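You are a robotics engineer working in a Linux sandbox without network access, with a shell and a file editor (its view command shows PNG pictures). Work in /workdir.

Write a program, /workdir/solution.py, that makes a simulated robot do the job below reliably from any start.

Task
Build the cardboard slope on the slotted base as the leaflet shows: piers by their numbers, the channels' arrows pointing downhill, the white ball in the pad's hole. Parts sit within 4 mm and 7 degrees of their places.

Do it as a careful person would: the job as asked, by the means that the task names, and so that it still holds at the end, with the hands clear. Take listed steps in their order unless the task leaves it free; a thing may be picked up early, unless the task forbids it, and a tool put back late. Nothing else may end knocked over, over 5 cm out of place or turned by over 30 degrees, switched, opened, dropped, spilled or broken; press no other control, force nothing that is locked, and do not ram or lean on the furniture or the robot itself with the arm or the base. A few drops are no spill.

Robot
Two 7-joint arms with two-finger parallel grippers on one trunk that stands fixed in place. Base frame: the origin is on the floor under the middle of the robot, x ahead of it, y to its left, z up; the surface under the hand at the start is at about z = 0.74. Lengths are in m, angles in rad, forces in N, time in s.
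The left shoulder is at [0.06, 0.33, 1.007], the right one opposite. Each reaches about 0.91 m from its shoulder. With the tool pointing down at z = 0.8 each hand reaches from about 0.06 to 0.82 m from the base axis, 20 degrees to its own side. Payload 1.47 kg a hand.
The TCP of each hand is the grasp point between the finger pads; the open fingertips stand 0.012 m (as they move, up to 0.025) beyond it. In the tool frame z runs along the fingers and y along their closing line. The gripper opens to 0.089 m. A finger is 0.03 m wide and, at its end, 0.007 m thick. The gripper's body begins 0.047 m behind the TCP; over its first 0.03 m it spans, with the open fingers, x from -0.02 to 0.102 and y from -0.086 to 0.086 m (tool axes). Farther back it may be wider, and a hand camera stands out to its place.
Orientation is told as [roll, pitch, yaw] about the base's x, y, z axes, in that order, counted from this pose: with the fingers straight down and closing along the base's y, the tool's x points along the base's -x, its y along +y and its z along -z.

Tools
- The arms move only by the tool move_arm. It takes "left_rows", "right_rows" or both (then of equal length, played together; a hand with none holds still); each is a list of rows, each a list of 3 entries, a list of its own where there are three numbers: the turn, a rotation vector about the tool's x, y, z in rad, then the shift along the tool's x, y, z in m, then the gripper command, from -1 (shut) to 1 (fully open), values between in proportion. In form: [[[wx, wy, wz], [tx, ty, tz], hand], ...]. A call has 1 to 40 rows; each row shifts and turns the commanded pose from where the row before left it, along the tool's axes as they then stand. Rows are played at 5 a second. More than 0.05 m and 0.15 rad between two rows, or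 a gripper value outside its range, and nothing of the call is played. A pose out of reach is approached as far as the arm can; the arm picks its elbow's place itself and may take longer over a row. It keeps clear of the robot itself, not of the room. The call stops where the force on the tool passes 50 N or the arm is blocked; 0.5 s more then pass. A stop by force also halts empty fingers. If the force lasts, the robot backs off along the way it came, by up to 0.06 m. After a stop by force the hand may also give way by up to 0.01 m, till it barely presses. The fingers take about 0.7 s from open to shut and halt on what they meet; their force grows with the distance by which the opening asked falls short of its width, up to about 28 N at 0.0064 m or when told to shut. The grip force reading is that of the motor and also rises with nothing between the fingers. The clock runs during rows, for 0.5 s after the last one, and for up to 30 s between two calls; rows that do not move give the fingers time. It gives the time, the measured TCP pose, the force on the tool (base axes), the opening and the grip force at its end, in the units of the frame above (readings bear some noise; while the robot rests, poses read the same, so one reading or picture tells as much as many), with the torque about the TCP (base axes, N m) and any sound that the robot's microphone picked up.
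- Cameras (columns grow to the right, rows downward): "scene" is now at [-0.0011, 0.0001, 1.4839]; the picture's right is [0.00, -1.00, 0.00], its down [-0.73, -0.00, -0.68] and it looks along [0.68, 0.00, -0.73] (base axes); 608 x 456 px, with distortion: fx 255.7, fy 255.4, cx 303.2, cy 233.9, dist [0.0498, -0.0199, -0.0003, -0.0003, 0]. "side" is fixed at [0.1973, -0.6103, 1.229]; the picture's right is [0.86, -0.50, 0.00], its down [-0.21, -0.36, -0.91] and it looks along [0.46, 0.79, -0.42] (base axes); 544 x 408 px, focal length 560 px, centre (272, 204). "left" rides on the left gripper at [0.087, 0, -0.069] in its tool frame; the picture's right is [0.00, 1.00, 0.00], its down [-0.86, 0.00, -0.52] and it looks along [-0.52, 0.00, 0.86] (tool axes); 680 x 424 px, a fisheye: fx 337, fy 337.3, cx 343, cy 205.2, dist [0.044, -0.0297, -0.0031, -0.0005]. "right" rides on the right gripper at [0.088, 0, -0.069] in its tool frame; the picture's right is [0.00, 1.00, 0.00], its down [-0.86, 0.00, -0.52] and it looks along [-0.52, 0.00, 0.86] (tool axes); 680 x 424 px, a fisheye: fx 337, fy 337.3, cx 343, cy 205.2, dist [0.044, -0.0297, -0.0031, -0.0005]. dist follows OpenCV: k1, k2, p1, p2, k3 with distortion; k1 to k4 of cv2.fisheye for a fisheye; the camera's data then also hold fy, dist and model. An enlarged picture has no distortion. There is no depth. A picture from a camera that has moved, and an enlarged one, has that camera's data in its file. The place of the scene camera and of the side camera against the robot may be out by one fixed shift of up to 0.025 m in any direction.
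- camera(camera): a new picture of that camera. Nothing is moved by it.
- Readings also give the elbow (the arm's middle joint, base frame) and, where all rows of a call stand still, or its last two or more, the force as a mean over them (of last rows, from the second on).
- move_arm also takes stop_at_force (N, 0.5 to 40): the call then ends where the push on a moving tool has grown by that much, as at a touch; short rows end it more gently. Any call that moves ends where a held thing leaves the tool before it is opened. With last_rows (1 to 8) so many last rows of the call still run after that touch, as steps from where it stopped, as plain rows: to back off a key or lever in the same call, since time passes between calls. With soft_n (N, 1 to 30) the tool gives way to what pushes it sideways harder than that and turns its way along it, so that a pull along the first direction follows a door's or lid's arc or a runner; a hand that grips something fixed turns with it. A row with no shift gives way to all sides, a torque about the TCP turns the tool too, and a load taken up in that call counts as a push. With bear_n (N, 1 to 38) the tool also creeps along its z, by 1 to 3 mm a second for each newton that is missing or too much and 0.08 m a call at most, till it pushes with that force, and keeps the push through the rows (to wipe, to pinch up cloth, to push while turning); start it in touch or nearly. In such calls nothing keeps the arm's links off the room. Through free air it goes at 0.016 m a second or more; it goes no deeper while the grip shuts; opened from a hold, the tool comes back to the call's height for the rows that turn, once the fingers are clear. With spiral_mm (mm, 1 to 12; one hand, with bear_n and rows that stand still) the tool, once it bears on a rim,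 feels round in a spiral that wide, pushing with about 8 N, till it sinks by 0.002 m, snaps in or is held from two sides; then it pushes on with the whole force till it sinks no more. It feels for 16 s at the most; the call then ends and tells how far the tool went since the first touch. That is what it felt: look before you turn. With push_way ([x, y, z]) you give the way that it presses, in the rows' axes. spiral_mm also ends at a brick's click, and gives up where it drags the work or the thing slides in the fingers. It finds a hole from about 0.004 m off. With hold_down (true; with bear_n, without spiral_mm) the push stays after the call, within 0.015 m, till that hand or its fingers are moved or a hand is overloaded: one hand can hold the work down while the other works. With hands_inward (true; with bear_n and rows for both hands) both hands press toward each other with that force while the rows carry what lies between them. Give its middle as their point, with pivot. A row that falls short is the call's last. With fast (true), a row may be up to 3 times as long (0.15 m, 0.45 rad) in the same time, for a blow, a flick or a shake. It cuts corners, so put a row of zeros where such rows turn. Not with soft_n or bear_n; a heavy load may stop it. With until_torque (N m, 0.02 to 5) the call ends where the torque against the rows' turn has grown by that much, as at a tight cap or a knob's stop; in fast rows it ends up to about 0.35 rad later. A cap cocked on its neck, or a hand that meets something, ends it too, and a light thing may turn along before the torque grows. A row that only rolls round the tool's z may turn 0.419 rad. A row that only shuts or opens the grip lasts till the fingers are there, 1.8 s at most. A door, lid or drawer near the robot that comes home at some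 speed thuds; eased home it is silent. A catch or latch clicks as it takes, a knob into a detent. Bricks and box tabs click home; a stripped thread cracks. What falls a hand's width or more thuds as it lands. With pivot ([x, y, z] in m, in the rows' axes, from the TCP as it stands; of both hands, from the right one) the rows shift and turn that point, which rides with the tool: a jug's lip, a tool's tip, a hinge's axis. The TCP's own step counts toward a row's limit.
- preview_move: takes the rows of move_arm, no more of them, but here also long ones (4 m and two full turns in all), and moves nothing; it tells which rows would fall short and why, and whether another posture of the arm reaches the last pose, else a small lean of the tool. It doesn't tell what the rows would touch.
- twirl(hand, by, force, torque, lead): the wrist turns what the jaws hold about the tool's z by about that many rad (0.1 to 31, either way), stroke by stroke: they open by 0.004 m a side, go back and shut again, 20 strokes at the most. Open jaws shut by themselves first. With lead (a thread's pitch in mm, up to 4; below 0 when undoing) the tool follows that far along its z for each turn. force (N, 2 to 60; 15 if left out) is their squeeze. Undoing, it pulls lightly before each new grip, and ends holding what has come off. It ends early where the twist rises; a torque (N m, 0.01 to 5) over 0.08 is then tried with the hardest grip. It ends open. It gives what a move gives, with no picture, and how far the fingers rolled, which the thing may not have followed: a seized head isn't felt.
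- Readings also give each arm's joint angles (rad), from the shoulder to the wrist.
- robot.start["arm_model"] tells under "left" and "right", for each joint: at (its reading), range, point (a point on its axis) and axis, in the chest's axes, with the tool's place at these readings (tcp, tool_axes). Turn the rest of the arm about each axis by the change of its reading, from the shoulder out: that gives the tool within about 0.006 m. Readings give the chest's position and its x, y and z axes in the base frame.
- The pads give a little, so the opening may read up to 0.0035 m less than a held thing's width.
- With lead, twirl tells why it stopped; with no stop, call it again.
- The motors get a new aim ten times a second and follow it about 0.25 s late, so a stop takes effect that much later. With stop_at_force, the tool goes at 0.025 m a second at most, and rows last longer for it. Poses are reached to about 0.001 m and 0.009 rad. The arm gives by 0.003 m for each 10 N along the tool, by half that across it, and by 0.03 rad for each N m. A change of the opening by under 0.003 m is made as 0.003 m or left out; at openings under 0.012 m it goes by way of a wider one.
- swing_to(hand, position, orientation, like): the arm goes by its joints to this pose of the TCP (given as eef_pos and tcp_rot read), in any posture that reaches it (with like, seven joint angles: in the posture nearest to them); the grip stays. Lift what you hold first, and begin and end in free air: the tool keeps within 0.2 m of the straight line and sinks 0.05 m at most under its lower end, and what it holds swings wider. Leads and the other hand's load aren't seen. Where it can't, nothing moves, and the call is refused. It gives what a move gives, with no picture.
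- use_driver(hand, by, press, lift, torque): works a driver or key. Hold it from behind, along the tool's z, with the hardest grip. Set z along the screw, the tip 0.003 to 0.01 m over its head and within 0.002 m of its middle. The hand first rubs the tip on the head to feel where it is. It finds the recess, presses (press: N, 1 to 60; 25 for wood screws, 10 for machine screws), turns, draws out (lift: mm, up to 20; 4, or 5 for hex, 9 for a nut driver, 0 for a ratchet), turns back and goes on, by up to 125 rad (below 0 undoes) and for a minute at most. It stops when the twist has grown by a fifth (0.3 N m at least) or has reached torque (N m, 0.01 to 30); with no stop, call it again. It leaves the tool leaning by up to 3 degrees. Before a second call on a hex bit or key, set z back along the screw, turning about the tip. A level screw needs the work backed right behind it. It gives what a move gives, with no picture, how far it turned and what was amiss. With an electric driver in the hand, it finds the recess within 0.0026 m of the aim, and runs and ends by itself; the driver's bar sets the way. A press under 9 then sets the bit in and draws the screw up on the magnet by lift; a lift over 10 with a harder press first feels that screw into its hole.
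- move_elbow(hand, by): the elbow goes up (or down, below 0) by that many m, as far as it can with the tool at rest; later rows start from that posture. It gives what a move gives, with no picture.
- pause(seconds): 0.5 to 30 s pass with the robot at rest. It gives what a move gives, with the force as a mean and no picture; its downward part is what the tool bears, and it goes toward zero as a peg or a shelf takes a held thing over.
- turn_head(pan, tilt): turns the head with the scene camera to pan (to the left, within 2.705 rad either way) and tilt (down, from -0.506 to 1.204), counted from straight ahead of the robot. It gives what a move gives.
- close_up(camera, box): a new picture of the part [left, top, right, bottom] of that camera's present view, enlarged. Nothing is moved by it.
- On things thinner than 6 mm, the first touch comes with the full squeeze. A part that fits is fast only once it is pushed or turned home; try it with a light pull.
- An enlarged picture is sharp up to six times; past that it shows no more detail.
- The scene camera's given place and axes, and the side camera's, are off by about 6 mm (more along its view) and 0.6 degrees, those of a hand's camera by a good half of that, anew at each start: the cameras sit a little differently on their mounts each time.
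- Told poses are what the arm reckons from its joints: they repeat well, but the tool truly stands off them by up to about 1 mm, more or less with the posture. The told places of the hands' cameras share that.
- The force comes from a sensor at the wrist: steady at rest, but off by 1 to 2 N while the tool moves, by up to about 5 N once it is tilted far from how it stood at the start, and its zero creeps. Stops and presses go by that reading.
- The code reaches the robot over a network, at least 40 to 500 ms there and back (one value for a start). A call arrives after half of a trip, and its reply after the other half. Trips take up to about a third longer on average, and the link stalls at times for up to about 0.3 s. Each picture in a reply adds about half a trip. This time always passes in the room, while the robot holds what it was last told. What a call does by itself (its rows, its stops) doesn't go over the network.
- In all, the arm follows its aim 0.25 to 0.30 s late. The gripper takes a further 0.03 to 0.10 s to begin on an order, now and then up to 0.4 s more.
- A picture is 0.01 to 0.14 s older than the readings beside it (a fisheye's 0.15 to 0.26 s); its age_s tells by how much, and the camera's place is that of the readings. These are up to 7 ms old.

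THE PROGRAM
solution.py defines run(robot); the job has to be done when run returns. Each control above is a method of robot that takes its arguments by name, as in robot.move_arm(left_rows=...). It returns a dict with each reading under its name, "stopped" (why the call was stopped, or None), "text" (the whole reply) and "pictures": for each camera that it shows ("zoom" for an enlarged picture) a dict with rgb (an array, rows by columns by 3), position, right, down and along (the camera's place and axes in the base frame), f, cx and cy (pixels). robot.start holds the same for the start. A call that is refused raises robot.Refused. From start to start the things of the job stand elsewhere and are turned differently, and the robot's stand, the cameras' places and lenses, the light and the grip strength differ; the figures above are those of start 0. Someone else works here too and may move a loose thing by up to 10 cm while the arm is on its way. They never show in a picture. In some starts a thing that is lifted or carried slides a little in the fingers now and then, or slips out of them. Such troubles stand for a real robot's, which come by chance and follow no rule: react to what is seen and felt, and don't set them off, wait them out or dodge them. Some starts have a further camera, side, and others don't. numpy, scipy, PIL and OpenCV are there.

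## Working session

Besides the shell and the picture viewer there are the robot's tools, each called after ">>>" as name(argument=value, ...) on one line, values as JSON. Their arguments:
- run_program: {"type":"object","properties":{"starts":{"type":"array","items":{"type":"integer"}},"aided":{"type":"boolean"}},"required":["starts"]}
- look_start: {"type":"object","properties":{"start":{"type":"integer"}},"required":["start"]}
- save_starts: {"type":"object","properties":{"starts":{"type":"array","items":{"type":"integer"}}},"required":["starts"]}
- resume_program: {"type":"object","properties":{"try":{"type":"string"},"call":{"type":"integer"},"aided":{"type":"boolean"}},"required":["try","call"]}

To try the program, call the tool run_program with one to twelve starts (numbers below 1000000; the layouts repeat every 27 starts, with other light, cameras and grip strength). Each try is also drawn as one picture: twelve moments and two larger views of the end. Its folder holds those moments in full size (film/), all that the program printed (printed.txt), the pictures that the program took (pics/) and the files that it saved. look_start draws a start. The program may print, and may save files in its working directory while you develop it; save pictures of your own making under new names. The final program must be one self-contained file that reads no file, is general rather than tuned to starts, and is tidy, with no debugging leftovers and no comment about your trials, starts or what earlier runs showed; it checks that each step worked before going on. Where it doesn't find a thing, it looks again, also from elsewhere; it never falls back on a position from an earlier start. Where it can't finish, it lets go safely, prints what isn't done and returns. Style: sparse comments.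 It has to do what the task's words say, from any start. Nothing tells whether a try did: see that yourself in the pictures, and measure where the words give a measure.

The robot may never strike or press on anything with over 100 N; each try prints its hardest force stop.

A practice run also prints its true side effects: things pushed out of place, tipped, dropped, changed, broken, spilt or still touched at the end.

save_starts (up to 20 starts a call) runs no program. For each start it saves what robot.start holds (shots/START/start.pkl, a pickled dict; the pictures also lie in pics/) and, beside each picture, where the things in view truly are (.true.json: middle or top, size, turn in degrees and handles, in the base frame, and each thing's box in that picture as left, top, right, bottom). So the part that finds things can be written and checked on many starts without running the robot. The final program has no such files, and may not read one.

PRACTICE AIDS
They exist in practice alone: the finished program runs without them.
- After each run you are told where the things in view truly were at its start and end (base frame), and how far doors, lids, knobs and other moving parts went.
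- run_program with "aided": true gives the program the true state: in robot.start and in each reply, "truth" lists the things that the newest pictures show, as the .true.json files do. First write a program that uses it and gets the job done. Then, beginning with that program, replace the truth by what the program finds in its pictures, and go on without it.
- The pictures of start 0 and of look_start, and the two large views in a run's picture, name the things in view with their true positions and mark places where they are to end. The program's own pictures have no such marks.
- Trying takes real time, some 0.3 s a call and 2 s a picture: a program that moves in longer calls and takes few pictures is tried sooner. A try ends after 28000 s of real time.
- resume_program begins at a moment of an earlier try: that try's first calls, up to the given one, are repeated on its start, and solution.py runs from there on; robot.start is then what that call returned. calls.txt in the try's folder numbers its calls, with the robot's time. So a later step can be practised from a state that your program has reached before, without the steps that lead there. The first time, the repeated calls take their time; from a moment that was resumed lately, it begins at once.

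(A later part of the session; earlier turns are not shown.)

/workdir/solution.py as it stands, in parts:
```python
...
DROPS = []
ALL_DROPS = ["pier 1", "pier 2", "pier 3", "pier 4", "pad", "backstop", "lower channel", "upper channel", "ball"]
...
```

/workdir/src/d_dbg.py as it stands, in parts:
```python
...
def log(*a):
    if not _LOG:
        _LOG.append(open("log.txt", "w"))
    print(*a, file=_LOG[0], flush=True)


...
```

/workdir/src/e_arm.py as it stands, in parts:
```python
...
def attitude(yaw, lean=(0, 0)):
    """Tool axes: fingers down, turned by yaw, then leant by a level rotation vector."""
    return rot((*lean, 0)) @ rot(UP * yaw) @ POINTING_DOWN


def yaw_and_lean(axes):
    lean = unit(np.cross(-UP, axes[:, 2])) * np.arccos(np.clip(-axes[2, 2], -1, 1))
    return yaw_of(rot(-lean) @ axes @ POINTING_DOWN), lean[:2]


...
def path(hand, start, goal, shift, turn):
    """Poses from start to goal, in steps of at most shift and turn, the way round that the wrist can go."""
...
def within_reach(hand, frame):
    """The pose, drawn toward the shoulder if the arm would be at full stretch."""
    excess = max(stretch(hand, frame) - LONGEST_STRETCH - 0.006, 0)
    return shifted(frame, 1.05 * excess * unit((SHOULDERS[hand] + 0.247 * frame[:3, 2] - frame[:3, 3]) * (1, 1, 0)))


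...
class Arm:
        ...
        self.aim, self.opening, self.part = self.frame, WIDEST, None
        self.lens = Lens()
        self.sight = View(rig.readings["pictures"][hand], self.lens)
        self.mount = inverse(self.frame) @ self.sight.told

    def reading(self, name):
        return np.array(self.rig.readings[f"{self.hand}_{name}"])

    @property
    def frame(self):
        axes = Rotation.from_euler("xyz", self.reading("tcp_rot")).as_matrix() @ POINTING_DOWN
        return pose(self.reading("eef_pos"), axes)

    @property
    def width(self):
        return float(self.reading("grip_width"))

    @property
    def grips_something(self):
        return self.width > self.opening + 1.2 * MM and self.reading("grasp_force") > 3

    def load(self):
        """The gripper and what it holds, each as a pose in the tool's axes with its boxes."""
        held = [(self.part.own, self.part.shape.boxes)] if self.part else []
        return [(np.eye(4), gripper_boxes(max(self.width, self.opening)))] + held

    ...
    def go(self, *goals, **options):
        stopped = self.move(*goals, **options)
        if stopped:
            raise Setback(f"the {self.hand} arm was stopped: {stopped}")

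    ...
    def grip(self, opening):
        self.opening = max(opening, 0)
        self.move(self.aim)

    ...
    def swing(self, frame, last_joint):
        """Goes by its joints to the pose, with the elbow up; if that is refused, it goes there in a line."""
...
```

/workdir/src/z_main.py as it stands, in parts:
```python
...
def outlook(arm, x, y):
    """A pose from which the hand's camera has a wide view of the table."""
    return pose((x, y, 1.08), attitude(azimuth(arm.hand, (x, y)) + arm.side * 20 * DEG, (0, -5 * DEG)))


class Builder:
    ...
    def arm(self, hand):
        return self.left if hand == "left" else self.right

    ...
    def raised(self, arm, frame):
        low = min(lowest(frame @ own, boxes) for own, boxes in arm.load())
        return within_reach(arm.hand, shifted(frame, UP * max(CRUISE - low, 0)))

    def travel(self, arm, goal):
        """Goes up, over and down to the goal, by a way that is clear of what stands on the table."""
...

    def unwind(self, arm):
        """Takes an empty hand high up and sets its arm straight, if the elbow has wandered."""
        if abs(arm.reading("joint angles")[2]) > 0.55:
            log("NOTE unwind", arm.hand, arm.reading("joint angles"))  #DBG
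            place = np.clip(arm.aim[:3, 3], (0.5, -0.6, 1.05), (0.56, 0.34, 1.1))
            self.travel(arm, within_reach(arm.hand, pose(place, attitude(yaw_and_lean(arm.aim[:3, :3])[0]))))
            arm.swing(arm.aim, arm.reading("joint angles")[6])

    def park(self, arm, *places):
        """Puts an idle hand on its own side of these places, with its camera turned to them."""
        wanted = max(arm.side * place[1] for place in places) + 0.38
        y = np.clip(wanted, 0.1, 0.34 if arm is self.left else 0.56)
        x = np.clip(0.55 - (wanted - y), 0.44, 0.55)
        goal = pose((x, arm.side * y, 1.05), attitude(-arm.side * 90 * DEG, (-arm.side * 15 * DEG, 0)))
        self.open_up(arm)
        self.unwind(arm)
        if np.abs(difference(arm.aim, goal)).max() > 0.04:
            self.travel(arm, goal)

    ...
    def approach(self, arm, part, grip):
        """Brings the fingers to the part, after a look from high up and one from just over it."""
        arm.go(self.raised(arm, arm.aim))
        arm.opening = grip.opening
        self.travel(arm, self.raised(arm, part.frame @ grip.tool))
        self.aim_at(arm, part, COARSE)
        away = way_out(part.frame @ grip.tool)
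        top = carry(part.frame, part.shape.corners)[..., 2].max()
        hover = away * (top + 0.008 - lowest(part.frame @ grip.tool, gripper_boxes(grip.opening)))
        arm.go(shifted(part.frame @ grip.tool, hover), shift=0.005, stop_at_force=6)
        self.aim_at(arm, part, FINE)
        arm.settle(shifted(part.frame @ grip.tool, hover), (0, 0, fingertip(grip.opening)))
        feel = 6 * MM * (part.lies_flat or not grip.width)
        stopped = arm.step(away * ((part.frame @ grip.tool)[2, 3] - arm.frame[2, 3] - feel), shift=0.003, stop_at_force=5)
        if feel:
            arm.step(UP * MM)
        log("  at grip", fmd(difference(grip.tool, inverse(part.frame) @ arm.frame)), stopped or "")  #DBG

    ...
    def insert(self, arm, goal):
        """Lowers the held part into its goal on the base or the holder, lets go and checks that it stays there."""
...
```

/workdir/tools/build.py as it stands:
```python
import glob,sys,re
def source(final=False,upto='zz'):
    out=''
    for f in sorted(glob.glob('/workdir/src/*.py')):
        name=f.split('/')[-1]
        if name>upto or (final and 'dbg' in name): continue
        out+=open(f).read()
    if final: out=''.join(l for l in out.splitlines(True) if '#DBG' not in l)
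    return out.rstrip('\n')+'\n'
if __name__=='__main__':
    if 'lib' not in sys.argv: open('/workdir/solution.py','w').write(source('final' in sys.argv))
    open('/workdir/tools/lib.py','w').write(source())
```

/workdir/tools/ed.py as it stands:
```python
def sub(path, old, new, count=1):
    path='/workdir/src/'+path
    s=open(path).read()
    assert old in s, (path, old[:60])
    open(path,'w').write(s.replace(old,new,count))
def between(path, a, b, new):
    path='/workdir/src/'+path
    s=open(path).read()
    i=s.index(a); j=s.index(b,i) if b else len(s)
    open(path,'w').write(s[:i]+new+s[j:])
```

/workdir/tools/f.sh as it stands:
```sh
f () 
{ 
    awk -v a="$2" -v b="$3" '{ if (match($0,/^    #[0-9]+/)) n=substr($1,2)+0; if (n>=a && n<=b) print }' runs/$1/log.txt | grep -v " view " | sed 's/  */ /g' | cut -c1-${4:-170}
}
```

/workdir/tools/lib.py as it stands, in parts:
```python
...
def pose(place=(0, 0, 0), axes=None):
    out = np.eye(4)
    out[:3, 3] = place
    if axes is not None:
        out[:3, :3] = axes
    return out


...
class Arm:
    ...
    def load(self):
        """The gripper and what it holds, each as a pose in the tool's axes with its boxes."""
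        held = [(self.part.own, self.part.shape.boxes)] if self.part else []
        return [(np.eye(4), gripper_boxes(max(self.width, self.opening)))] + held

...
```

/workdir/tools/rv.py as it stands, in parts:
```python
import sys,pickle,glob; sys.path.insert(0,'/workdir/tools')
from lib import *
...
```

>>> resume_program(try="035_start6", call=350, aided=true)

```text
start 6: the program ran to its end; ended at 1088 s after 441 calls; force stops 0; side effects: none; picture: runs/037_start6/film.png
truly, at the start (base frame, m): card pier middle [0.71, 0.206, 0.798], turned -79.0 degrees; card pier middle [0.687, 0.324, 0.79], turned -79.0 degrees; card pier middle [0.717, 0.167, 0.776], turned -79.0 degrees; card pier middle [0.695, 0.285, 0.769], turned -79.0 degrees; card backstop middle [0.702, 0.246, 0.776], turned -79.0 degrees; card channel middle [0.671, -0.061, 0.749], turned 93.0 degrees; card channel middle [0.728, -0.142, 0.749], turned -92.0 degrees; target pad middle [0.639, -0.254, 0.748], turned 70.0 degrees; white ball middle [0.576, -0.243, 0.749], turned -68.0 degrees; pier holder middle [0.702, 0.246, 0.749], turned -79.0 degrees; metal spacer middle [0.576, -0.398, 0.76], turned -90.0 degrees; orange ball middle [0.532, -0.422, 0.755], turned 90.0 degrees; ball rest middle [0.724, -0.265, 0.745], turned -90.0 degrees; metal spacer middle [0.624, -0.398, 0.76], turned -90.0 degrees; metal spacer middle [0.576, -0.446, 0.76], turned -90.0 degrees; orange ball middle [0.532, -0.47, 0.755], turned 90.0 degrees
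truly, at the end (base frame, m): card pier middle [0.561, 0.252, 0.753], turned 87.0 degrees; card pier middle [0.559, 0.09, 0.79], turned -90.0 degrees; card pier middle [0.559, 0.04, 0.776], turned -89.0 degrees; card pier middle [0.666, 0.089, 0.766], turned -104.0 degrees; card backstop middle [0.702, 0.249, 0.776], turned -80.0 degrees; card channel middle [0.672, -0.061, 0.749], turned 93.0 degrees; card channel middle [0.704, -0.109, 0.755], turned -94.0 degrees; target pad middle [0.559, -0.116, 0.768], turned 90.0 degrees; white ball middle [0.559, -0.117, 0.783], turned -68.0 degrees; metal spacer middle [0.576, -0.398, 0.76], turned -90.0 degrees; metal spacer middle [0.624, -0.398, 0.76], turned -90.0 degrees; orange ball middle [0.532, -0.422, 0.755], turned 90.0 degrees; metal spacer middle [0.576, -0.446, 0.76], turned -90.0 degrees; metal spacer middle [0.624, -0.446, 0.76], turned -90.0 degrees; orange ball middle [0.532, -0.47, 0.755], turned 90.0 degrees; metal spacer middle [0.576, -0.494, 0.76], turned -90.0 degrees
m fell short
Trying again: the left arm fell short
Trying again: the left arm fell short
Trying again: the left arm fell short
Trying again: the left arm fell short
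Trying again: the left arm fell short
Trying again: the left arm fell short
Trying again: the left arm fell short
Trying again: the left arm fell short
Trying again: the left arm fell short
Trying again: the left arm fell short
Trying again: the left arm fell short
Trying again: the left arm fell short
Trying again: the left arm fell short
Trying again: the left arm fell short
Trying again: the left arm fell short
Trying again: the left arm fell short
Trying again: the left arm fell short
Trying again: the left arm fell short
Trying again: the left arm fell short
Trying again: the left arm fell short
Trying again: the left arm fell short
Trying again: the left arm fell short
Trying again: the left arm fell short
Trying again: the left arm fell short
Trying again: the left arm fell short
Trying again: the left arm fell short
Trying again: the left arm fell short
Trying again: the left arm fell short
Trying again: the left arm fell short
Trying again: the left arm fell short
Trying again: the left arm fell short
Trying again: the left arm fell short
Trying again: the left arm fell short
Trying again: the left arm fell short
Trying again: the left arm fell short
Trying again: the left arm fell short
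Trying again: the left arm fell short
Trying again: the left arm fell short
Trying again: the left arm fell short
Trying again: the left arm fell short
Trying again: the left arm fell short
Trying again: the left arm fell short
Trying again: the left arm fell short
Trying again: the left arm fell short
Trying again: the left arm fell short
Trying again: the left arm fell short
Trying again: the left arm fell short
Trying again: the left arm fell short
Trying again: the left arm fell short
Trying again: the left arm fell short
Trying again: the left arm fell short
Trying again: the left arm fell short
Trying again: the left arm fell short
Trying again: the left arm fell short
Trying again: the left arm fell short
Trying again: the left arm fell short
Trying again: the left arm fell short
Trying again: the left arm fell short
Trying again: the left arm fell short
Trying again: the left arm fell short
Trying again: the left arm fell short
Trying again: the left arm fell short
Trying again: the left arm fell short
Trying again: the left arm fell short
Trying again: the ball won't go in
The slope is built.
```

```bash
cd /workdir; source tools/f.sh; f 036_start6 0 140 200 | grep -v "^ #.*[0-9]\] $" | cut -c1-200 | head -70
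```

```text
NOTE resume 035_s6:22
FIND pier 1 [561. 254. 753.]
 fallen pier 1 0.97 [612.8 251.2 753.1] [ 90.3 67.8 -93.3] vs truth [-0.1 2.4 -0. ] {'centre': [0.561, 0.252, 0.753], 'yaw': 87.0, 'tilt': 90, 'foot_top_z': [0.74, 0.765]}
== pier 1 left cost 114.9 grip [-31.6 12.9 51.9] [ -89.9 -33.5 -112.2] open 0 to table [612.8 301.2 753.1] [ 90.3 67.8 -93.3]
 confirm pier 1 0.95 [-0.4 1.2 0.1] [ 0.1 -0.2 -0. ] vs truth [-0.3 1.6 0.9]
 #14 148s l [561.6 254.1 799.3] y-60.1 l[-0.2 0.1] w0.0/20 F[0.3 0.6 0.2] e0.27 J[ 0.5 0.4 -0.4 2.1 0.2 0.7 2.1] {'stop_at_force': 6} 
 confirm pier 1 0.95 [-0.4 -0.5 -0.5] [-0.2 -0.2 0.1] vs truth [0.2 2. 1.4]
 #16 150s l [562.7 254.3 789.8] y-60.1 l[-0.3 -0.2] w0.0/0 F[2.4 0.5 2.5] e0.27 J[ 0.5 0.4 -0.4 2.1 0.2 0.7 2.1] {'stop_at_force': 5} stopped in row 6 (left hand): the force on the tool passed i
 #17 150s l [561.3 254.5 785.2] y-60.1 l[-0.2 0.2] w0.0/0 F[-0.2 0.3 1.5] e0.27 J[ 0.5 0.4 -0.4 2.1 0.2 0.7 2.1] stopped in row 1 (left hand): the force on the tool passed i
 at grip [0.5 0.1 3.4] [-0.2 -0.3 0.1] stopped in row 6 (left hand): the force on the tool passed its limit at 50 N (the readings are from after the stop); the commanded pose is now the measured one
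 #18 153s l [560.7 304.8 766. ] y-60.1 l[-0.2 0.2] w0.0/0 F[0.6 0.4 0. ] e0.28 J[ 0.4 0.5 -0.4 2.1 0.3 0.6 1.9] {'bear_n': 4} 
FIND pier 1 [561. 304. 753.]
 fallen pier 1 0.97 [612.4 252.1 752.8] [-90.1 -68.4 86.9] vs truth [ 0.5 2. -0.3] {'centre': [0.56, 0.253, 0.753], 'yaw': 87.0, 'tilt': 90, 'foot_top_z': [0.74, 0.765]}
== pier 1 left cost 114.6 grip [ 31.6 -12.5 52. ] [-89.9 -33.2 68.4] open 0 to table [612.4 302.1 752.8] [-90.1 -68.4 86.9]
 confirm pier 1 0.95 [ 0.3 -1.1 0.7] [ 0.1 0.1 -0. ] vs truth [-0.3 1.1 0.6]
 #34 189s l [559.4 255.3 799. ] y-60.0 l[0.1 0.2] w0.0/18 F[0.6 0.9 0.1] e0.27 J[ 0.5 0.4 -0.4 2.1 0.2 0.7 2.1] {'stop_at_force': 6} 
 confirm pier 1 0.92 [ 0.4 0.2 -1.1] [0.1 0.3 0.1] vs truth [0.8 1.3 1.2]
 #38 193s l [561.6 254.8 784.8] y-60.0 l[0.1 0.2] w0.0/18 F[0.3 0.7 0.3] e0.27 J[ 0.5 0.4 -0.3 2.1 0.2 0.7 2.1] {'stop_at_force': 5} stopped in row 6 (left hand): the force on the tool changed 
 at grip [0.1 0.7 2.4] [-0.4 0. 0. ] stopped in row 6 (left hand): the force on the tool changed by as much as was asked; the commanded pose now lies on the row's line, as far along as the tool got
 #40 197s l [560.3 305.2 764.2] y-60.0 l[0.1 0.2] w0.0/18 F[0.6 0.5 0. ] e0.28 J[ 0.4 0.5 -0.3 2.1 0.3 0.6 2. ] {'bear_n': 4} 
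FIND pier 1 [561. 305. 753.]
 fallen pier 1 0.96 [612.5 252.4 752.5] [ 89.9 68.4 -93.2] vs truth [0.6 2.1 0.6] {'centre': [0.56, 0.253, 0.752], 'yaw': 87.0, 'tilt': 90, 'foot_top_z': [0.74, 0.765]}
== pier 1 left cost 114.5 grip [-31.6 12.5 52. ] [ -90. -33.1 -111.5] open 0 to table [612.5 302.4 752.5] [ 89.9 68.4 -93.2]
 confirm pier 1 0.95 [-0.9 1.1 0.2] [-0.1 -0. -0. ] vs truth [0.3 1.4 1.9]
 #56 232s l [560.8 254.9 799.7] y-60.0 l[-0.1 0.2] w0.0/19 F[ 0.6 0.8 -0.5] e0.28 J[ 0.4 0.4 -0.2 2.1 0.1 0.7 2.1] {'stop_at_force': 6} 
 confirm pier 1 0.92 [ 0.1 -0.2 -0.5] [-0.1 -0.3 0.1] vs truth [0.8 1.6 2. ]
 #58 235s l [560.8 255.2 784.8] y-60.0 l[-0.1 0.2] w0.0/19 F[0.2 0.8 0.2] e0.28 J[ 0.4 0.4 -0.2 2.1 0.2 0.7 2.1] {'stop_at_force': 5} stopped in row 6 (left hand): the force on the tool changed 
 at grip [ 0.7 -0.1 2.4] [-0.1 -0.2 -0. ] stopped in row 6 (left hand): the force on the tool changed by as much as was asked; the commanded pose now lies on the row's line, as far along as the tool g
 #60 239s l [560.2 306.2 764.4] y-60.0 l[-0.1 0.2] w0.0/20 F[ 0.5 0.5 -0.2] e0.29 J[ 0.3 0.4 -0.3 2.1 0.2 0.6 2. ] {'bear_n': 4} 
FIND pier 1 [561. 305. 753.]
 fallen pier 1 0.96 [612.4 252.6 752.6] [ 89.9 68.6 -93. ] vs truth [ 0.5 2.2 -0.3] {'centre': [0.56, 0.253, 0.753], 'yaw': 87.0, 'tilt': 90, 'foot_top_z': [0.74, 0.765]}
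== pier 1 left cost 114.4 grip [-31.6 12.4 52. ] [ -90.1 -32.9 -111.4] open 0 to table [612.4 302.6 752.6] [ 89.9 68.6 -93. ]
 confirm pier 1 0.95 [-0.9 0.8 0.1] [ 0. -0.1 -0. ] vs truth [0.4 1.9 0.9]
 #76 275s l [559.9 255.5 800.4] y-59.9 l[-0.1 -0.2] w0.0/21 F[ 0.2 -0.1 0. ] e0.28 J[ 0.4 0.4 -0.2 2.1 0.1 0.7 2.1] {'stop_at_force': 6} 
 confirm pier 1 0.91 [ 0.7 -0.3 -0.3] [-0.1 -0.4 0.1] vs truth [0.7 2. 0.5]
 #79 278s l [560.7 255.4 784.5] y-59.9 l[-0.1 -0.1] w0.0/20 F[0.3 0.7 0.3] e0.28 J[ 0.4 0.4 -0.2 2.1 0.2 0.7 2.1] {'stop_at_force': 5} stopped in row 6 (left hand): the force on the tool changed 
 at grip [ 0.6 -0.1 2. ] [-0.5 -0.4 -0.2] stopped in row 6 (left hand): the force on the tool changed by as much as was asked; the commanded pose now lies on the row's line, as far along as the tool g
 #81 282s l [559.6 305.8 764.1] y-59.9 l[-0.1 -0.1] w0.0/21 F[ 0.1 0.2 -0.4] e0.29 J[ 0.3 0.4 -0.2 2.1 0.2 0.6 2. ] {'bear_n': 4} 
FIND pier 1 [560. 305. 753.]
 fallen pier 1 0.97 [612.5 252.8 752.6] [-90.1 -68.7 87.3] vs truth [0.5 2.4 0.6] {'centre': [0.56, 0.253, 0.752], 'yaw': 87.0, 'tilt': 90, 'foot_top_z': [0.74, 0.765]}
== pier 1 left cost 114.3 grip [ 31.6 -12.3 52. ] [-89.9 -32.9 68.7] open 0 to table [612.5 302.8 752.6] [-90.1 -68.7 87.3]
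 confirm pier 1 0.95 [ 1.4 -1.1 -0.8] [ 0.2 -0.1 0. ] vs truth [1.3 1.7 2.3]
 #97 317s l [561.8 254.5 798.2] y-59.6 l[0.3 0. ] w0.0/20 F[ 0.5 0.5 -0.5] e0.28 J[ 0.4 0.4 -0.3 2.1 0.1 0.7 2.2] {'stop_at_force': 6} 
 confirm pier 1 0.95 [-0.4 0.5 0.4] [-0.1 0.5 0.2] vs truth [1. 2.2 2.1]
 #100 320s l [560.9 255.9 784.3] y-59.6 l[ 0.2 -0. ] w0.0/20 F[-0.9 1.4 3.3] e0.28 J[ 0.4 0.4 -0.2 2.1 0.2 0.7 2.1] {'stop_at_force': 5} 
 at grip [0.6 0.1 3.7] [-0.6 0.1 -0.3] 
 #102 324s l [559.9 306. 765.4] y-59.6 l[0.3 0. ] w0.0/20 F[ 0.4 0.5 -0.7] e0.29 J[ 0.3 0.4 -0.3 2.1 0.2 0.6 2. ] {'bear_n': 4} 
FIND pier 1 [561. 305. 753.]
 fallen pier 1 0.96 [612.7 254.1 752.3] [-90. -69.6 87.4] vs truth [0.7 2.5 0.3] {'centre': [0.56, 0.254, 0.752], 'yaw': 88.0, 'tilt': 90, 'foot_top_z': [0.74, 0.764]}
== pier 1 left cost 113.7 grip [ 31.6 -11.7 52. ] [ 90. 2.6 -110.4] open 0 to table [612.7 304.1 752.3] [-90. -69.6 87.4]
 confirm pier 1 0.97 [ 0.2 -1.1 1.4] [-0.2 0.1 0.2] vs truth [-0.8 1.7 0.9]
 #118 364s l [559.2 256.9 797.6] y90.0 l[-0.3 -0. ] w0.0/21 F[ 0.2 0.7 -0.8] e0.31 J[ 0.2 0.4 -0. 2.1 0. 0.7 -1.4] {'stop_at_force': 6} 
 confirm pier 1 0.95 [ 0.5 -0.3 -0.6] [ 0.2 -0. 0.2] vs truth [-0.2 1.4 1.5]
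 #121 366s l [560.2 256. 784.2] y90.0 l[-0.3 -0. ] w0.0/20 F[ 0.5 0.8 -0.2] e0.30 J[ 0.2 0.4 -0. 2.1 0. 0.6 -1.4] {'stop_at_force': 5} stopped in row 6 (left hand): the force on the tool changed 
 at grip [-0.2 -0.4 1.7] [ 0.1 -0.1 -0. ] stopped in row 6 (left hand): the force on the tool changed by as much as was asked; the commanded pose now lies on the row's line, as far along as the tool g
 #123 370s l [561.6 306.5 764.5] y90.1 l[-0.3 -0. ] w0.0/21 F[ 0. 0.5 -1. ] e0.32 J[ 0.1 0.4 -0. 2.1 0. 0.6 -1.6] {'bear_n': 4} 
FIND pier 1 [561. 306. 752.]
 fallen pier 1 0.93 [612.4 256.4 751.9] [ 89.7 70.8 -92.3] vs truth [ 0.5 2.2 -0. ] {'centre': [0.56, 0.256, 0.752], 'yaw': 88.0, 'tilt': 90, 'foot_top_z': [0.74, 0.764]}
== pier 1 left cost 112.3 grip [-30.3 10.6 52.1] [ -90.1 -32.1 -109.2] open 0 to table [612.4 306.4 751.9] [ 89.7 70.8 -92.3]
 confirm pier 1 0.92 [-1.2 0.9 -0.4] [ 0.1 -0. 0.1] vs truth [0.8 1.8 1.4]
 #138 400s l [559.4 257.6 797.3] y-60.4 l[-0.6 -0.2] w0.0/19 F[ 0.5 0.6 -0.6] e0.30 J[ 0.2 0.4 -0.1 2.1 0.1 0.7 2.2] {'stop_at_force': 6} 
 confirm pier 1 0.94 [0.1 0. 0.3] [-0.1 -0.2 0.2] vs truth [0.5 1.8 1.5]
```

```bash
cd /workdir; source tools/f.sh; f 037_start6 0 45 200 | head -60
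```

```text
NOTE resume 035_s6:108
FIND lower channel [ 704. -108. 754.]
NOTE unwind left [ 2.12 1.21 -2. 2.19 0.66 1.25 2.79]
 #1 667s l [ 499.8 175.2 1050. ] y-12.7 l[0.1 0.1] w88.8/0 F[ 1.1 0.7 -0.9] e0.14 J[ 1.7 0.7 -1.8 1.8 0.7 1.6 2.7] 
 #2 672s l [ 500.1 174.7 1049.9] y-12.5 l[ 0.2 -0.1] w88.8/0 F[ 0.7 0.5 -1.1] e0.20 J[-1.3 -0.5 1.3 1.8 0.5 1.4 2.9] 
 #3 674s l [ 507.8 175.1 1049.8] y28.3 l[-2.3 -0. ] w88.8/0 F[ 1. 0.5 -0.8] e0.09 J[-2.1 -1.6 0.7 1.7 1.6 2.5 3.1] 
 TEXT left hand out of reach, approached as far as the arm can: row 7 (row 7: joint 7 at its end (1 is at the shoulder); short by 0.001 m and 0.122 rad)
SETBACK pier 1 the left arm fell short
FIND lower channel [ 704. -108. 754.]
NOTE unwind left [-2.07 -1.65 0.66 1.71 1.58 2.5 3.06]
 #4 675s l [ 507.4 175.4 1050.2] y28.4 l[ 0. -0.] w88.8/0 F[ 1.3 0.2 -1. ] e0.09 J[-2.1 -1.7 0.7 1.7 1.6 2.5 3.1] 
 #5 676s l [ 507.2 174.7 1049.6] y28.4 l[ 0. -0.] w88.8/0 F[ 1. 0.6 -0.8] e0.08 J[-2. -1.6 0.7 1.7 1.5 2.5 3.1] 
 #6 677s l [ 507.2 174.8 1049.6] y28.4 l[ 0. -0.] w88.8/0 F[ 1.2 0.6 -0.7] e0.08 J[-2. -1.6 0.7 1.7 1.5 2.5 3.1] 
 TEXT left hand out of reach, approached as far as the arm can: row 1 (row 1: joint 7 at its end (1 is at the shoulder); short by 0.001 m and 0.122 rad)
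SETBACK pier 1 the left arm fell short
FIND lower channel [ 704. -108. 754.]
NOTE unwind left [-2.04 -1.63 0.69 1.69 1.52 2.46 3.06]
 #7 678s l [ 507.2 174.8 1049.6] y28.4 l[ 0. -0.] w88.8/0 F[ 1. 0.5 -0.8] e0.08 J[-2. -1.6 0.7 1.7 1.5 2.5 3.1] 
 #8 679s l [ 507.2 174.8 1049.6] y28.4 l[ 0. -0.] w88.8/0 F[ 1.2 0.6 -0.9] e0.08 J[-2. -1.6 0.7 1.7 1.5 2.5 3.1] 
 #9 679s l [ 507.2 174.8 1049.6] y28.4 l[ 0. -0.] w88.8/0 F[ 1.1 0.5 -0.9] e0.08 J[-2. -1.6 0.7 1.7 1.5 2.5 3.1] 
 TEXT left hand out of reach, approached as far as the arm can: row 1 (row 1: joint 7 at its end (1 is at the shoulder); short by 0.001 m and 0.122 rad)
SETBACK pier 1 the left arm fell short
FIND lower channel [ 704. -108. 754.]
NOTE unwind left [-2.04 -1.63 0.69 1.69 1.52 2.46 3.06]
 #10 680s l [ 507.2 174.8 1049.6] y28.4 l[ 0. -0.] w88.8/0 F[ 1.3 0.6 -0.8] e0.08 J[-2. -1.6 0.7 1.7 1.5 2.5 3.1] 
 #11 681s l [ 507.2 174.8 1049.6] y28.4 l[ 0. -0.] w88.8/0 F[ 1.2 0.5 -0.8] e0.08 J[-2. -1.6 0.7 1.7 1.5 2.5 3.1] 
 #12 682s l [ 507.2 174.8 1049.6] y28.4 l[ 0. -0.] w88.8/0 F[ 1.2 0.5 -0.7] e0.08 J[-2. -1.6 0.7 1.7 1.5 2.5 3.1] 
 TEXT left hand out of reach, approached as far as the arm can: row 1 (row 1: joint 7 at its end (1 is at the shoulder); short by 0.001 m and 0.122 rad)
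SETBACK pier 1 the left arm fell short
FIND lower channel [ 704. -108. 754.]
NOTE unwind left [-2.04 -1.63 0.69 1.69 1.52 2.46 3.06]
 #13 683s l [ 507.2 174.8 1049.6] y28.4 l[ 0. -0.] w88.8/0 F[ 1.1 0.5 -1. ] e0.08 J[-2. -1.6 0.7 1.7 1.5 2.5 3.1] 
 #14 684s l [ 507.2 174.8 1049.6] y28.4 l[ 0. -0.] w88.8/0 F[ 1.2 0.5 -0.9] e0.08 J[-2. -1.6 0.7 1.7 1.5 2.5 3.1] 
 #15 684s l [ 507.2 174.8 1049.6] y28.4 l[ 0. -0.] w88.8/0 F[ 1. 0.6 -0.8] e0.08 J[-2. -1.6 0.7 1.7 1.5 2.5 3.1] 
 TEXT left hand out of reach, approached as far as the arm can: row 1 (row 1: joint 7 at its end (1 is at the shoulder); short by 0.001 m and 0.122 rad)
SETBACK pier 1 the left arm fell short
FIND lower channel [ 704. -108. 754.]
NOTE unwind left [-2.04 -1.63 0.69 1.69 1.52 2.46 3.06]
 #16 685s l [ 507.2 174.8 1049.6] y28.4 l[ 0. -0.] w88.8/0 F[ 1.1 0.6 -0.9] e0.08 J[-2. -1.6 0.7 1.7 1.5 2.5 3.1] 
 #17 686s l [ 507.2 174.8 1049.6] y28.4 l[ 0. -0.] w88.8/0 F[ 1.1 0.7 -0.7] e0.08 J[-2. -1.6 0.7 1.7 1.5 2.5 3.1] 
 #18 687s l [ 507.2 174.8 1049.6] y28.4 l[ 0. -0.] w88.8/0 F[ 1.1 0.6 -0.8] e0.08 J[-2. -1.6 0.7 1.7 1.5 2.5 3.1] 
 TEXT left hand out of reach, approached as far as the arm can: row 1 (row 1: joint 7 at its end (1 is at the shoulder); short by 0.001 m and 0.122 rad)
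SETBACK pier 1 the left arm fell short
FIND lower channel [ 704. -108. 754.]
NOTE unwind left [-2.04 -1.63 0.69 1.69 1.52 2.46 3.06]
 #19 688s l [ 507.2 174.8 1049.6] y28.4 l[ 0. -0.] w88.8/0 F[ 1. 0.6 -0.8] e0.08 J[-2. -1.6 0.7 1.7 1.5 2.5 3.1] 
 #20 688s l [ 507.2 174.8 1049.6] y28.4 l[ 0. -0.] w88.8/0 F[ 1.2 0.7 -0.8] e0.08 J[-2. -1.6 0.7 1.7 1.5 2.5 3.1] 
 #21 689s l [ 507.2 174.8 1049.6] y28.4 l[ 0. -0.] w88.8/0 F[ 1. 0.6 -0.9] e0.08 J[-2. -1.6 0.7 1.7 1.5 2.5 3.1] 
 TEXT left hand out of reach, approached as far as the arm can: row 1 (row 1: joint 7 at its end (1 is at the shoulder); short by 0.001 m and 0.122 rad)
SETBACK pier 1 the left arm fell short
FIND lower channel [ 704. -108. 754.]
NOTE unwind left [-2.04 -1.63 0.69 1.69 1.52 2.46 3.06]
 #22 690s l [ 507.2 174.8 1049.6] y28.4 l[ 0. -0.] w88.8/0 F[ 1.1 0.4 -0.8] e0.08 J[-2. -1.6 0.7 1.7 1.5 2.5 3.1] 
 #23 691s l [ 507.2 174.8 1049.6] y28.4 l[ 0. -0.] w88.8/0 F[ 1. 0.6 -0.9] e0.08 J[-2. -1.6 0.7 1.7 1.5 2.5 3.1] 
 #24 692s l [ 507.2 174.8 1049.6] y28.4 l[ 0. -0.] w88.8/0 F[ 1. 0.6 -0.9] e0.08 J[-2. -1.6 0.7 1.7 1.5 2.5 3.1] 
 TEXT left hand out of reach, approached as far as the arm can: row 1 (row 1: joint 7 at its end (1 is at the shoulder); short by 0.001 m and 0.122 rad)
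SETBACK pier 1 the left arm fell short
FIND lower channel [ 704. -108. 754.]
NOTE unwind left [-2.04 -1.63 0.69 1.69 1.52 2.46 3.06]
 #25 693s l [ 507.2 174.8 1049.6] y28.4 l[ 0. -0.] w88.8/0 F[ 1.1 0.6 -0.8] e0.08 J[-2. -1.6 0.7 1.7 1.5 2.5 3.1] 
```

```bash
cd /workdir; python - <<'EOF'
import pickle,glob
s=pickle.load(open(sorted(glob.glob('shots/*/start.pkl'))[0],'rb'))
for j in s['arm_model']['left']['joints'] if 'joints' in s['arm_model']['left'] else []: print(j['range'])
print(list(s['arm_model']['left']))
EOF
cat runs/033_*/log.txt runs/035_*/log.txt | grep -o "J\[[^]]*\]" | sed 's/J\[//; s/\]//' | awk '{a=$7<0?-$7:$7; if(a>=2.9) c[a]++} END{for(k in c) print k,c[k]}'; grep -c "fell short" runs/03[345]_*/log.txt | grep -v ":0"
```

```text
['at', 'range', 'point', 'axis', 'slides', 'tcp', 'tool_axes']
2.9 24
3. 4
3.1 3
runs/034_start1/log.txt:2
runs/034_start4/log.txt:1
```

```bash
cd /workdir; python - <<'EOF'
import pickle,glob
s=pickle.load(open(sorted(glob.glob('shots/*/start.pkl'))[0],'rb'))
print(s['arm_model']['left']['range'])
EOF
grep -E "J\[.* -?3\.[01]* *\]" runs/03[35]_*/log.txt | sed 's/  */ /g' | cut -c1-190; grep -B4 -A3 "fell short" runs/034_start[14]/log.txt | sed 's/  */ /g' | cut -c1-230
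```

```text
[[-3.05433, 3.05433], [-2.02458, 2.05949], [-3.05433, 3.05433], [-0.05236, 3.15905], [-3.05433, 3.05433], [-1.65806, 3.10669], [-3.05433, 3.05433]]
runs/035_start6/log.txt: #431 855s r [ 681.8 -106.9 916.9] y87.5 l[ -3. -53.5] w20.7/0 F[ 1.4 -0.1 -1.2] e-0.15 J[ 1.3 0.7 -1.1 2. -0.9 -0.2 3.1] 
runs/035_start6/log.txt: #462 921s r [ 682.6 -120.2 919.4] y82.8 l[-12.2 -53.4] w20.7/0 F[ 1.9 -0.9 -1.3] e-0.14 J[ 1.3 0.7 -1.1 2. -0.8 0. 3.1] 
runs/035_start6/log.txt: #464 927s r [ 632.4 -116.8 809.2] y82.9 l[-12.1 -53.5] w20.7/0 F[ 1.1 -0.6 -1. ] e-0.07 J[ 1.5 1.1 -1.2 2.2 -0.3 -0.2 3. ] {'stop_at_force': 6} 
runs/035_start6/log.txt: #466 928s r [ 628.4 -115.1 810.4] y82.9 l[-12.1 -53.5] w20.7/0 F[ 1.3 -0.7 -0.9] e-0.07 J[ 1.5 1.1 -1.2 2.2 -0.3 -0.2 3. ] 
runs/035_start6/log.txt: #467 930s r [ 645.7 -115.8 799.6] y83.0 l[-12. -53.2] w20.7/0 F[ 0.8 -0.9 0.8] e-0.07 J[ 1.4 1.1 -1.1 2.1 -0.3 -0.2 3. ] {'stop_at_force': 5} stopped in row 9 (right
runs/035_start6/log.txt: #468 931s r [ 645. -115.7 799.6] y82.9 l[-12.1 -53.3] w20.4/0 F[ 1.5 -0.5 1.6] e-0.07 J[ 1.4 1.1 -1.1 2.1 -0.3 -0.2 3. ] 
runs/035_start6/log.txt: #522 1059s r [ 682.2 -108.4 917.2] y87.5 l[ -2.7 -54.4] w21.1/0 F[ 1.1 0. -0.6] e-0.14 J[ 1.3 0.7 -1.1 2. -0.8 -0.2 3.1] 
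runs/034_start1/log.txt- #65 147s r [442.9 298.6 811.7] y-178.6 l[ -1.7 -45.5] w6.0/28 F[-3. -1.8 -2.7] e-0.07 J[ 1.3 1. -0.2 1.2 -0.8 0.9 1.7] 
runs/034_start1/log.txt- #66 149s r [443. 299.2 798.9] y-178.5 l[ -1.5 -45.6] w6.0/28 F[-3. -1.5 -1.7] e-0.06 J[ 1.3 1. -0.2 1.2 -0.8 0.9 1.7] {'stop_at_force': 4} stopped in row 8 (right hand): the force on the tool changed
runs/034_start1/log.txt- #67 150s r [443.1 299.2 798.8] y-178.5 l[ -1.5 -45.6] w16.1/0 F[-3. -1.7 -1.9] e-0.06 J[ 1.3 1. -0.2 1.2 -0.8 0.9 1.7] 
runs/034_start1/log.txt- #68 152s r [443. 300.4 834. ] y-178.4 l[ -1.5 -45.5] w16.1/0 F[-2.7 -1.9 -2.4] e-0.07 J[ 1.3 1. -0.2 1.2 -0.8 0.9 1.7] 
runs/034_start1/log.txt:SETBACK pier 1 the right arm fell short
runs/034_start1/log.txt-FIND pier 1 [490. 300. 777.]
runs/034_start1/log.txt- #69 154s r [443.3 300.2 895.5] y-178.5 l[ -1.6 -45.5] w16.1/0 F[-3.1 -1.6 -2.2] e-0.08 J[ 1.3 0.9 -0.2 1.2 -0.8 1. 1.6] 
runs/034_start1/log.txt- #70 158s r [ 552.3 -229. 1048.9] y90.4 l[15.1 0.3] w88.9/0 F[-0.5 -0.2 -0.3] e-0.32 J[ 0.5 0.1 -0.5 1.8 0.3 1.3 1.6] 
--
runs/034_start1/log.txt- #94 224s r [471.4 305.4 838.5] y-4.5 l[ 6.3 -44.5] w6.0/27 F[-3. -1.8 -2.4] e-0.09 J[ 1.1 0.9 0.1 1.2 -1.1 0.8 -1.2] 
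runs/034_start1/log.txt- #95 228s r [470.7 305.6 806.9] y-4.5 l[ 6.3 -44.5] w6.0/27 F[-3.2 -1.5 -1.5] e-0.09 J[ 1.1 1. 0. 1.2 -1.1 0.8 -1.2] {'stop_at_force': 4} stopped in row 13 (right hand): the force on the tool change
runs/034_start1/log.txt- #96 229s r [470.8 305.5 806.9] y-4.5 l[ 6.1 -44.5] w16.1/0 F[-2.7 -1.6 -2. ] e-0.09 J[ 1.1 1. 0. 1.2 -1.1 0.8 -1.2] 
runs/034_start1/log.txt- #97 231s r [470.7 299.8 841.7] y-4.5 l[ 6.3 -44.5] w16.1/0 F[-3. -1.8 -2. ] e-0.10 J[ 1.1 0.9 0.1 1.3 -1.1 0.8 -1.2] 
runs/034_start1/log.txt:SETBACK pier 1 the right arm fell short
runs/034_start1/log.txt-FIND pier 1 [498. 298. 778.]
runs/034_start1/log.txt- #98 232s r [471.2 300.2 902.4] y-4.4 l[ 6.2 -44.5] w16.1/0 F[-3. -1.8 -2.1] e-0.11 J[ 1.1 0.8 0.1 1.3 -1. 0.9 -1.3] 
runs/034_start1/log.txt- #99 241s r [ 547.6 -204. 1042.4] y102.6 l[14.6 -1.9] w88.9/0 F[-0.9 -0.5 -0.1] e-0.32 J[ 0.4 0. -0.2 1.8 0.3 1.2 1.4] 
--
runs/034_start4/log.txt- TEXT heard: thud
runs/034_start4/log.txt-SETBACK pier 2 the pier 2 slipped from the fingers
runs/034_start4/log.txt-FIND pier 2 [578. 59. 912.]
runs/034_start4/log.txt- #97 201s l [560. 38.3 877.4] y-179.8 l[-0.2 0.2] w9.9/0 F[-0.2 0.3 -0.1] e0.27 J[ 0.3 0.5 0.3 1.7 -0.1 1. 0.6] 
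runs/034_start4/log.txt:SETBACK pier 2 the left arm fell short
runs/034_start4/log.txt-FIND pier 2 [578. 59. 912.]
runs/034_start4/log.txt- #98 202s l [559.8 39.4 892.1] y-179.7 l[-0.2 0.3] w9.9/0 F[0. 0. 0.] e0.27 J[ 0.3 0.4 0.3 1.7 -0.1 1. 0.6] 
runs/034_start4/log.txt- #99 203s r [ 549.9 -230.9 1049.6] y89.7 l[14.9 0.1] w88.7/0 F[ 0. -0.4 0.3] e-0.33 J[-0.1 0. 0.1 1.8 0.3 1.3 1.6] 
```

```bash
cd /workdir; python - <<'EOF'
import sys; sys.path.insert(0,'/workdir/tools')
from ed import *
between('z_main.py','    def unwind(self, arm):','    def park(','''    def unwind(self, arm):
        """Takes an empty hand high up and sets its arm straight, if it is wound up."""
        if arm.wound:
            log("NOTE unwind", arm.hand, arm.reading("joint angles"))  #DBG
            place = np.clip(arm.aim[:3, 3], (0.5, -0.6, 1.05), (0.56, 0.34, 1.1))
            arm.go(self.raised(arm, arm.aim))
            with contextlib.suppress(Setback):
                self.travel(arm, within_reach(arm.hand, pose(place, attitude(yaw_and_lean(arm.aim[:3, :3])[0]))))
                arm.swing(arm.aim, arm.reading("joint angles")[6])
            if arm.wound:
                log("NOTE unwind twice", arm.hand, arm.reading("joint angles"))  #DBG
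                arm.swing(outlook(arm, *place[:2]), -2.8)

''')
sub('e_arm.py','''    def load(self):''','''    @property
    def wound(self):
        """Whether the elbow has wandered, or the wrist is at the end of its turn."""
        joints = np.abs(self.reading("joint angles"))
        return joints[2] > 0.55 or joints[6] > 3.0

    def load(self):''')
sub('z_main.py','''shift=0.003, stop_at_force=5)
        if feel:''','''shift=0.003 if grip.width else 0.0015, stop_at_force=5)
        if feel:''')
EOF
grep -A3 "NOTE unwind" runs/03[345]_*/log.txt | grep -v "NOTE\|^--" | awk 'NR%3==2' | grep -o "J\[[^]]*\]" | sed 's/J\[//; s/\]//' | awk '{a=$3<0?-$3:$3; c[a]++} END{for(k in c) print k,c[k]}' | sort -n
```

```text
-0. 39
0. 17
0.1 38
0.2 18
0.3 4
0.4 1
0.6 1
0.7 1
```

```bash
cd /workdir; python tools/build.py; cd tools; python resume.py 035_s6:108
```

```text
035_start6 350 lower channel
```

>>> resume_program(try="035_start6", call=350, aided=true)

```text
start 6: the program ran to its end; ended at 1087 s after 176 calls; force stops 0; side effects: none; picture: runs/038_start6/film.png
truly, at the start (base frame, m): card pier middle [0.71, 0.206, 0.798], turned -79.0 degrees; card pier middle [0.687, 0.324, 0.79], turned -79.0 degrees; card pier middle [0.717, 0.167, 0.776], turned -79.0 degrees; card pier middle [0.695, 0.285, 0.769], turned -79.0 degrees; card backstop middle [0.702, 0.246, 0.776], turned -79.0 degrees; card channel middle [0.671, -0.061, 0.749], turned 93.0 degrees; card channel middle [0.728, -0.142, 0.749], turned -92.0 degrees; target pad middle [0.639, -0.254, 0.748], turned 70.0 degrees; white ball middle [0.576, -0.243, 0.749], turned -68.0 degrees; pier holder middle [0.702, 0.246, 0.749], turned -79.0 degrees; metal spacer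 middle [0.576, -0.398, 0.76], turned -90.0 degrees; orange ball middle [0.532, -0.422, 0.755], turned 90.0 degrees; ball rest middle [0.724, -0.265, 0.745], turned -90.0 degrees; metal spacer middle [0.624, -0.398, 0.76], turned -90.0 degrees; metal spacer middle [0.576, -0.446, 0.76], turned -90.0 degrees; orange ball middle [0.532, -0.47, 0.755], turned 90.0 degrees
truly, at the end (base frame, m): card pier middle [0.561, 0.252, 0.753], turned 87.0 degrees; card pier middle [0.559, 0.09, 0.79], turned -90.0 degrees; card pier middle [0.559, 0.04, 0.776], turned -89.0 degrees; card pier middle [0.666, 0.089, 0.766], turned -104.0 degrees; card backstop middle [0.702, 0.249, 0.776], turned -80.0 degrees; card channel middle [0.674, -0.06, 0.749], turned 89.0 degrees; card channel middle [0.559, -0.017, 0.793], turned -90.0 degrees; target pad middle [0.559, -0.116, 0.768], turned 90.0 degrees; white ball middle [0.576, -0.243, 0.749], turned -68.0 degrees; metal spacer middle [0.576, -0.398, 0.76], turned -90.0 degrees; metal spacer middle [0.576, -0.446, 0.76], turned -90.0 degrees; orange ball middle [0.532, -0.422, 0.755], turned 90.0 degrees; metal spacer middle [0.624, -0.398, 0.76], turned -90.0 degrees; metal spacer middle [0.624, -0.446, 0.76], turned -90.0 degrees; orange ball middle [0.532, -0.47, 0.755], turned 90.0 degrees; metal spacer middle [0.576, -0.494, 0.76], turned -90.0 degrees
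The slope is built.
```

```bash
cd /workdir; grep -v "^    #" runs/038_start6/log.txt | sed 's/  */ /g' | cut -c1-170 | grep -v " review \|confirm\|inspect" | head -50; head -8 runs/038_start6/log.txt | sed 's/  */ /g' | cut -c1-170
```

```text
NOTE resume 035_s6:108
FIND lower channel [ 704. -108. 754.]
NOTE unwind left [ 2.12 1.21 -2. 2.19 0.66 1.25 2.79]
NOTE unwind twice left [-1.28 -0.46 1.35 1.83 0.46 1.44 2.9 ]
 fallen lower channel 0.93 [ 698. -110.1 748.4] [-36.1 -0.4 -94.6] vs truth [-0.4 -1.5 1.1] {'centre': [0.704, -0.109, 0.755], 'yaw': -94.0, 'tilt': 38, 'foot_top_z': [0.
NOTE unwind right [ 0.73 0.64 -0.7 1.28 0.41 1.36 1.62]
FIND pier 4 [557. -70. 768.]
 fallen pier 4 0.96 [646.5 93.9 765.8] [90. -0.2 75.2] vs truth [ 2.2 -0.9 -0.2] {'centre': [0.666, 0.089, 0.766], 'yaw': -104.0, 'tilt': 90, 'foot_top_z': [0.74, 0.792]}
NOTE unwind right [ 1.04 0.28 -0.74 1.76 0.21 1.18 1.8 ]
 fallen pier 4 0.99 [643.9 94.5 765.8] [ -90.1 0.4 -104.4] vs truth [-0.3 -0.1 -0.2] {'centre': [0.666, 0.089, 0.766], 'yaw': -104.0, 'tilt': 90, 'foot_top_z': [0.74, 0.7
FIND backstop [ 559. -156. 776.]
 fallen backstop 0.0 [689. 328.6 806. ] [180. 0. -80.2] vs truth [-13. 79.6 -0. ] {'centre': [0.702, 0.249, 0.776], 'yaw': -80.0, 'tilt': 0, 'foot_top_z': [0.746, 0.806]}
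 fallen backstop 0.0 [689. 328.6 806. ] [180. 0. -80.2] vs truth [-13. 79.6 -0. ] {'centre': [0.702, 0.249, 0.776], 'yaw': -80.0, 'tilt': 0, 'foot_top_z': [0.746, 0.806]}
NOTE unwind right [ 0.6 0.16 -0.99 1.92 0.16 1.14 1.12]
STUCK pier 4 the backstop can't be found
FIND backstop [ 559. -156. 776.]
NOTE unwind left [ 0.53 0.05 -0.56 1.77 0.29 1.35 1.46]
 fallen backstop 0.0 [689. 328.6 806. ] [180. 0. -80.2] vs truth [-13. 79.6 -0. ] {'centre': [0.702, 0.249, 0.776], 'yaw': -80.0, 'tilt': 0, 'foot_top_z': [0.746, 0.806]}
 fallen backstop 0.0 [689. 328.6 806. ] [180. 0. -80.2] vs truth [-13. 79.6 -0. ] {'centre': [0.702, 0.249, 0.776], 'yaw': -80.0, 'tilt': 0, 'foot_top_z': [0.746, 0.806]}
NOTE unwind right [ 0.47 0.14 -0.84 1.92 0.12 1.14 1.16]
STUCK backstop the backstop can't be found
== lower channel right cost 135.7 grip [ 0.3 -24.3 42.8] [-146.8 14.9 -20.8] open 0 to table [ 723. -153.4 748.4] [-36.1 -0.4 -94.6]
 at grip [0.6 0.1 0.4] [ 0. -0.1 -0.1] stopped in row 10 (right hand): the force on the tool changed by as much as was asked; the commanded pose now lies on the row's lin
FIND lower channel [ 729. -154. 756.]
seek lower channel 0.42 [ 724.7 -114. 740. ] [ 0. 0. 85.9]
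 fallen lower channel 0.97 [ 708. -111.7 755.8] [-90.1 -0.4 -94.6] vs truth [ 0.4 -0.5 0.8] {'centre': [0.717, -0.112, 0.755], 'yaw': -94.0, 'tilt': 90, 'foot_top_z': [0.
== lower channel right cost 34.7 grip [ 19. -28.8 12.5] [ 90. 0. -172.] open 21 to table [442.4 30.7 750. ] [-50. 0. -90.]
 at grip [-0. 0. -0.2] [ 0.1 -0.1 0.4] 
FIND lower channel [450. 31. 756.]
seek lower channel 0.94 [438.8 32.5 739.8] [ 0.1 0. -91.3]
== lower channel left cost 0.0 grip [ 0. 0. 29.7] [180. 0. 180.] open 42 to base [559.3 -15. 783.4] [ 0. 8.3 -90.5]
 at grip [ 0.1 -0.1 -0.7] [-0.1 -0.2 0.2] 
 ready [-1.6 -0.7 11.9] [ 0.6 -0.2 -0.3]
 down [ 0.5 -0.2 0.4] [ 0.6 -0.1 -0.3]
NOTE resume 035_s6:108
FIND lower channel [ 704. -108. 754.]
NOTE unwind left [ 2.12 1.21 -2. 2.19 0.66 1.25 2.79]
 #1 666s l [ 458.3 174.8 1031.1] y-12.6 l[ 24.4 -21.1] w88.8/0 F[ 0.9 0.4 -0.6] e0.08 J[ 2.1 1.2 -2. 2.2 0.7 1.2 2.8] 
 #2 668s l [ 499.7 174.9 1050. ] y-12.7 l[0.2 0.1] w88.8/0 F[ 1.1 0.5 -0.7] e0.14 J[ 1.7 0.7 -1.8 1.8 0.7 1.6 2.7] 
 #3 673s l [ 499.6 174.4 1050.2] y-12.4 l[-0.1 0.1] w88.8/0 F[ 0.9 0.2 -0.9] e0.20 J[-1.3 -0.5 1.3 1.8 0.5 1.4 2.9] 
NOTE unwind twice left [-1.28 -0.46 1.35 1.83 0.46 1.44 2.9 ]
 #4 680s l [ 499.5 173.8 1080.2] y0.7 l[ 0.1 -5.1] w88.8/0 F[ 1.2 0.5 -0.7] e0.32 J[ 0.3 -0.1 0. 1.9 -0. 1.3 -2.8] 
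```

```bash
cd /workdir; python tools/build.py; grep -n "^DROPS\|^RESUME" solution.py
```

```text
880:DROPS = []
886:RESUME = None
```

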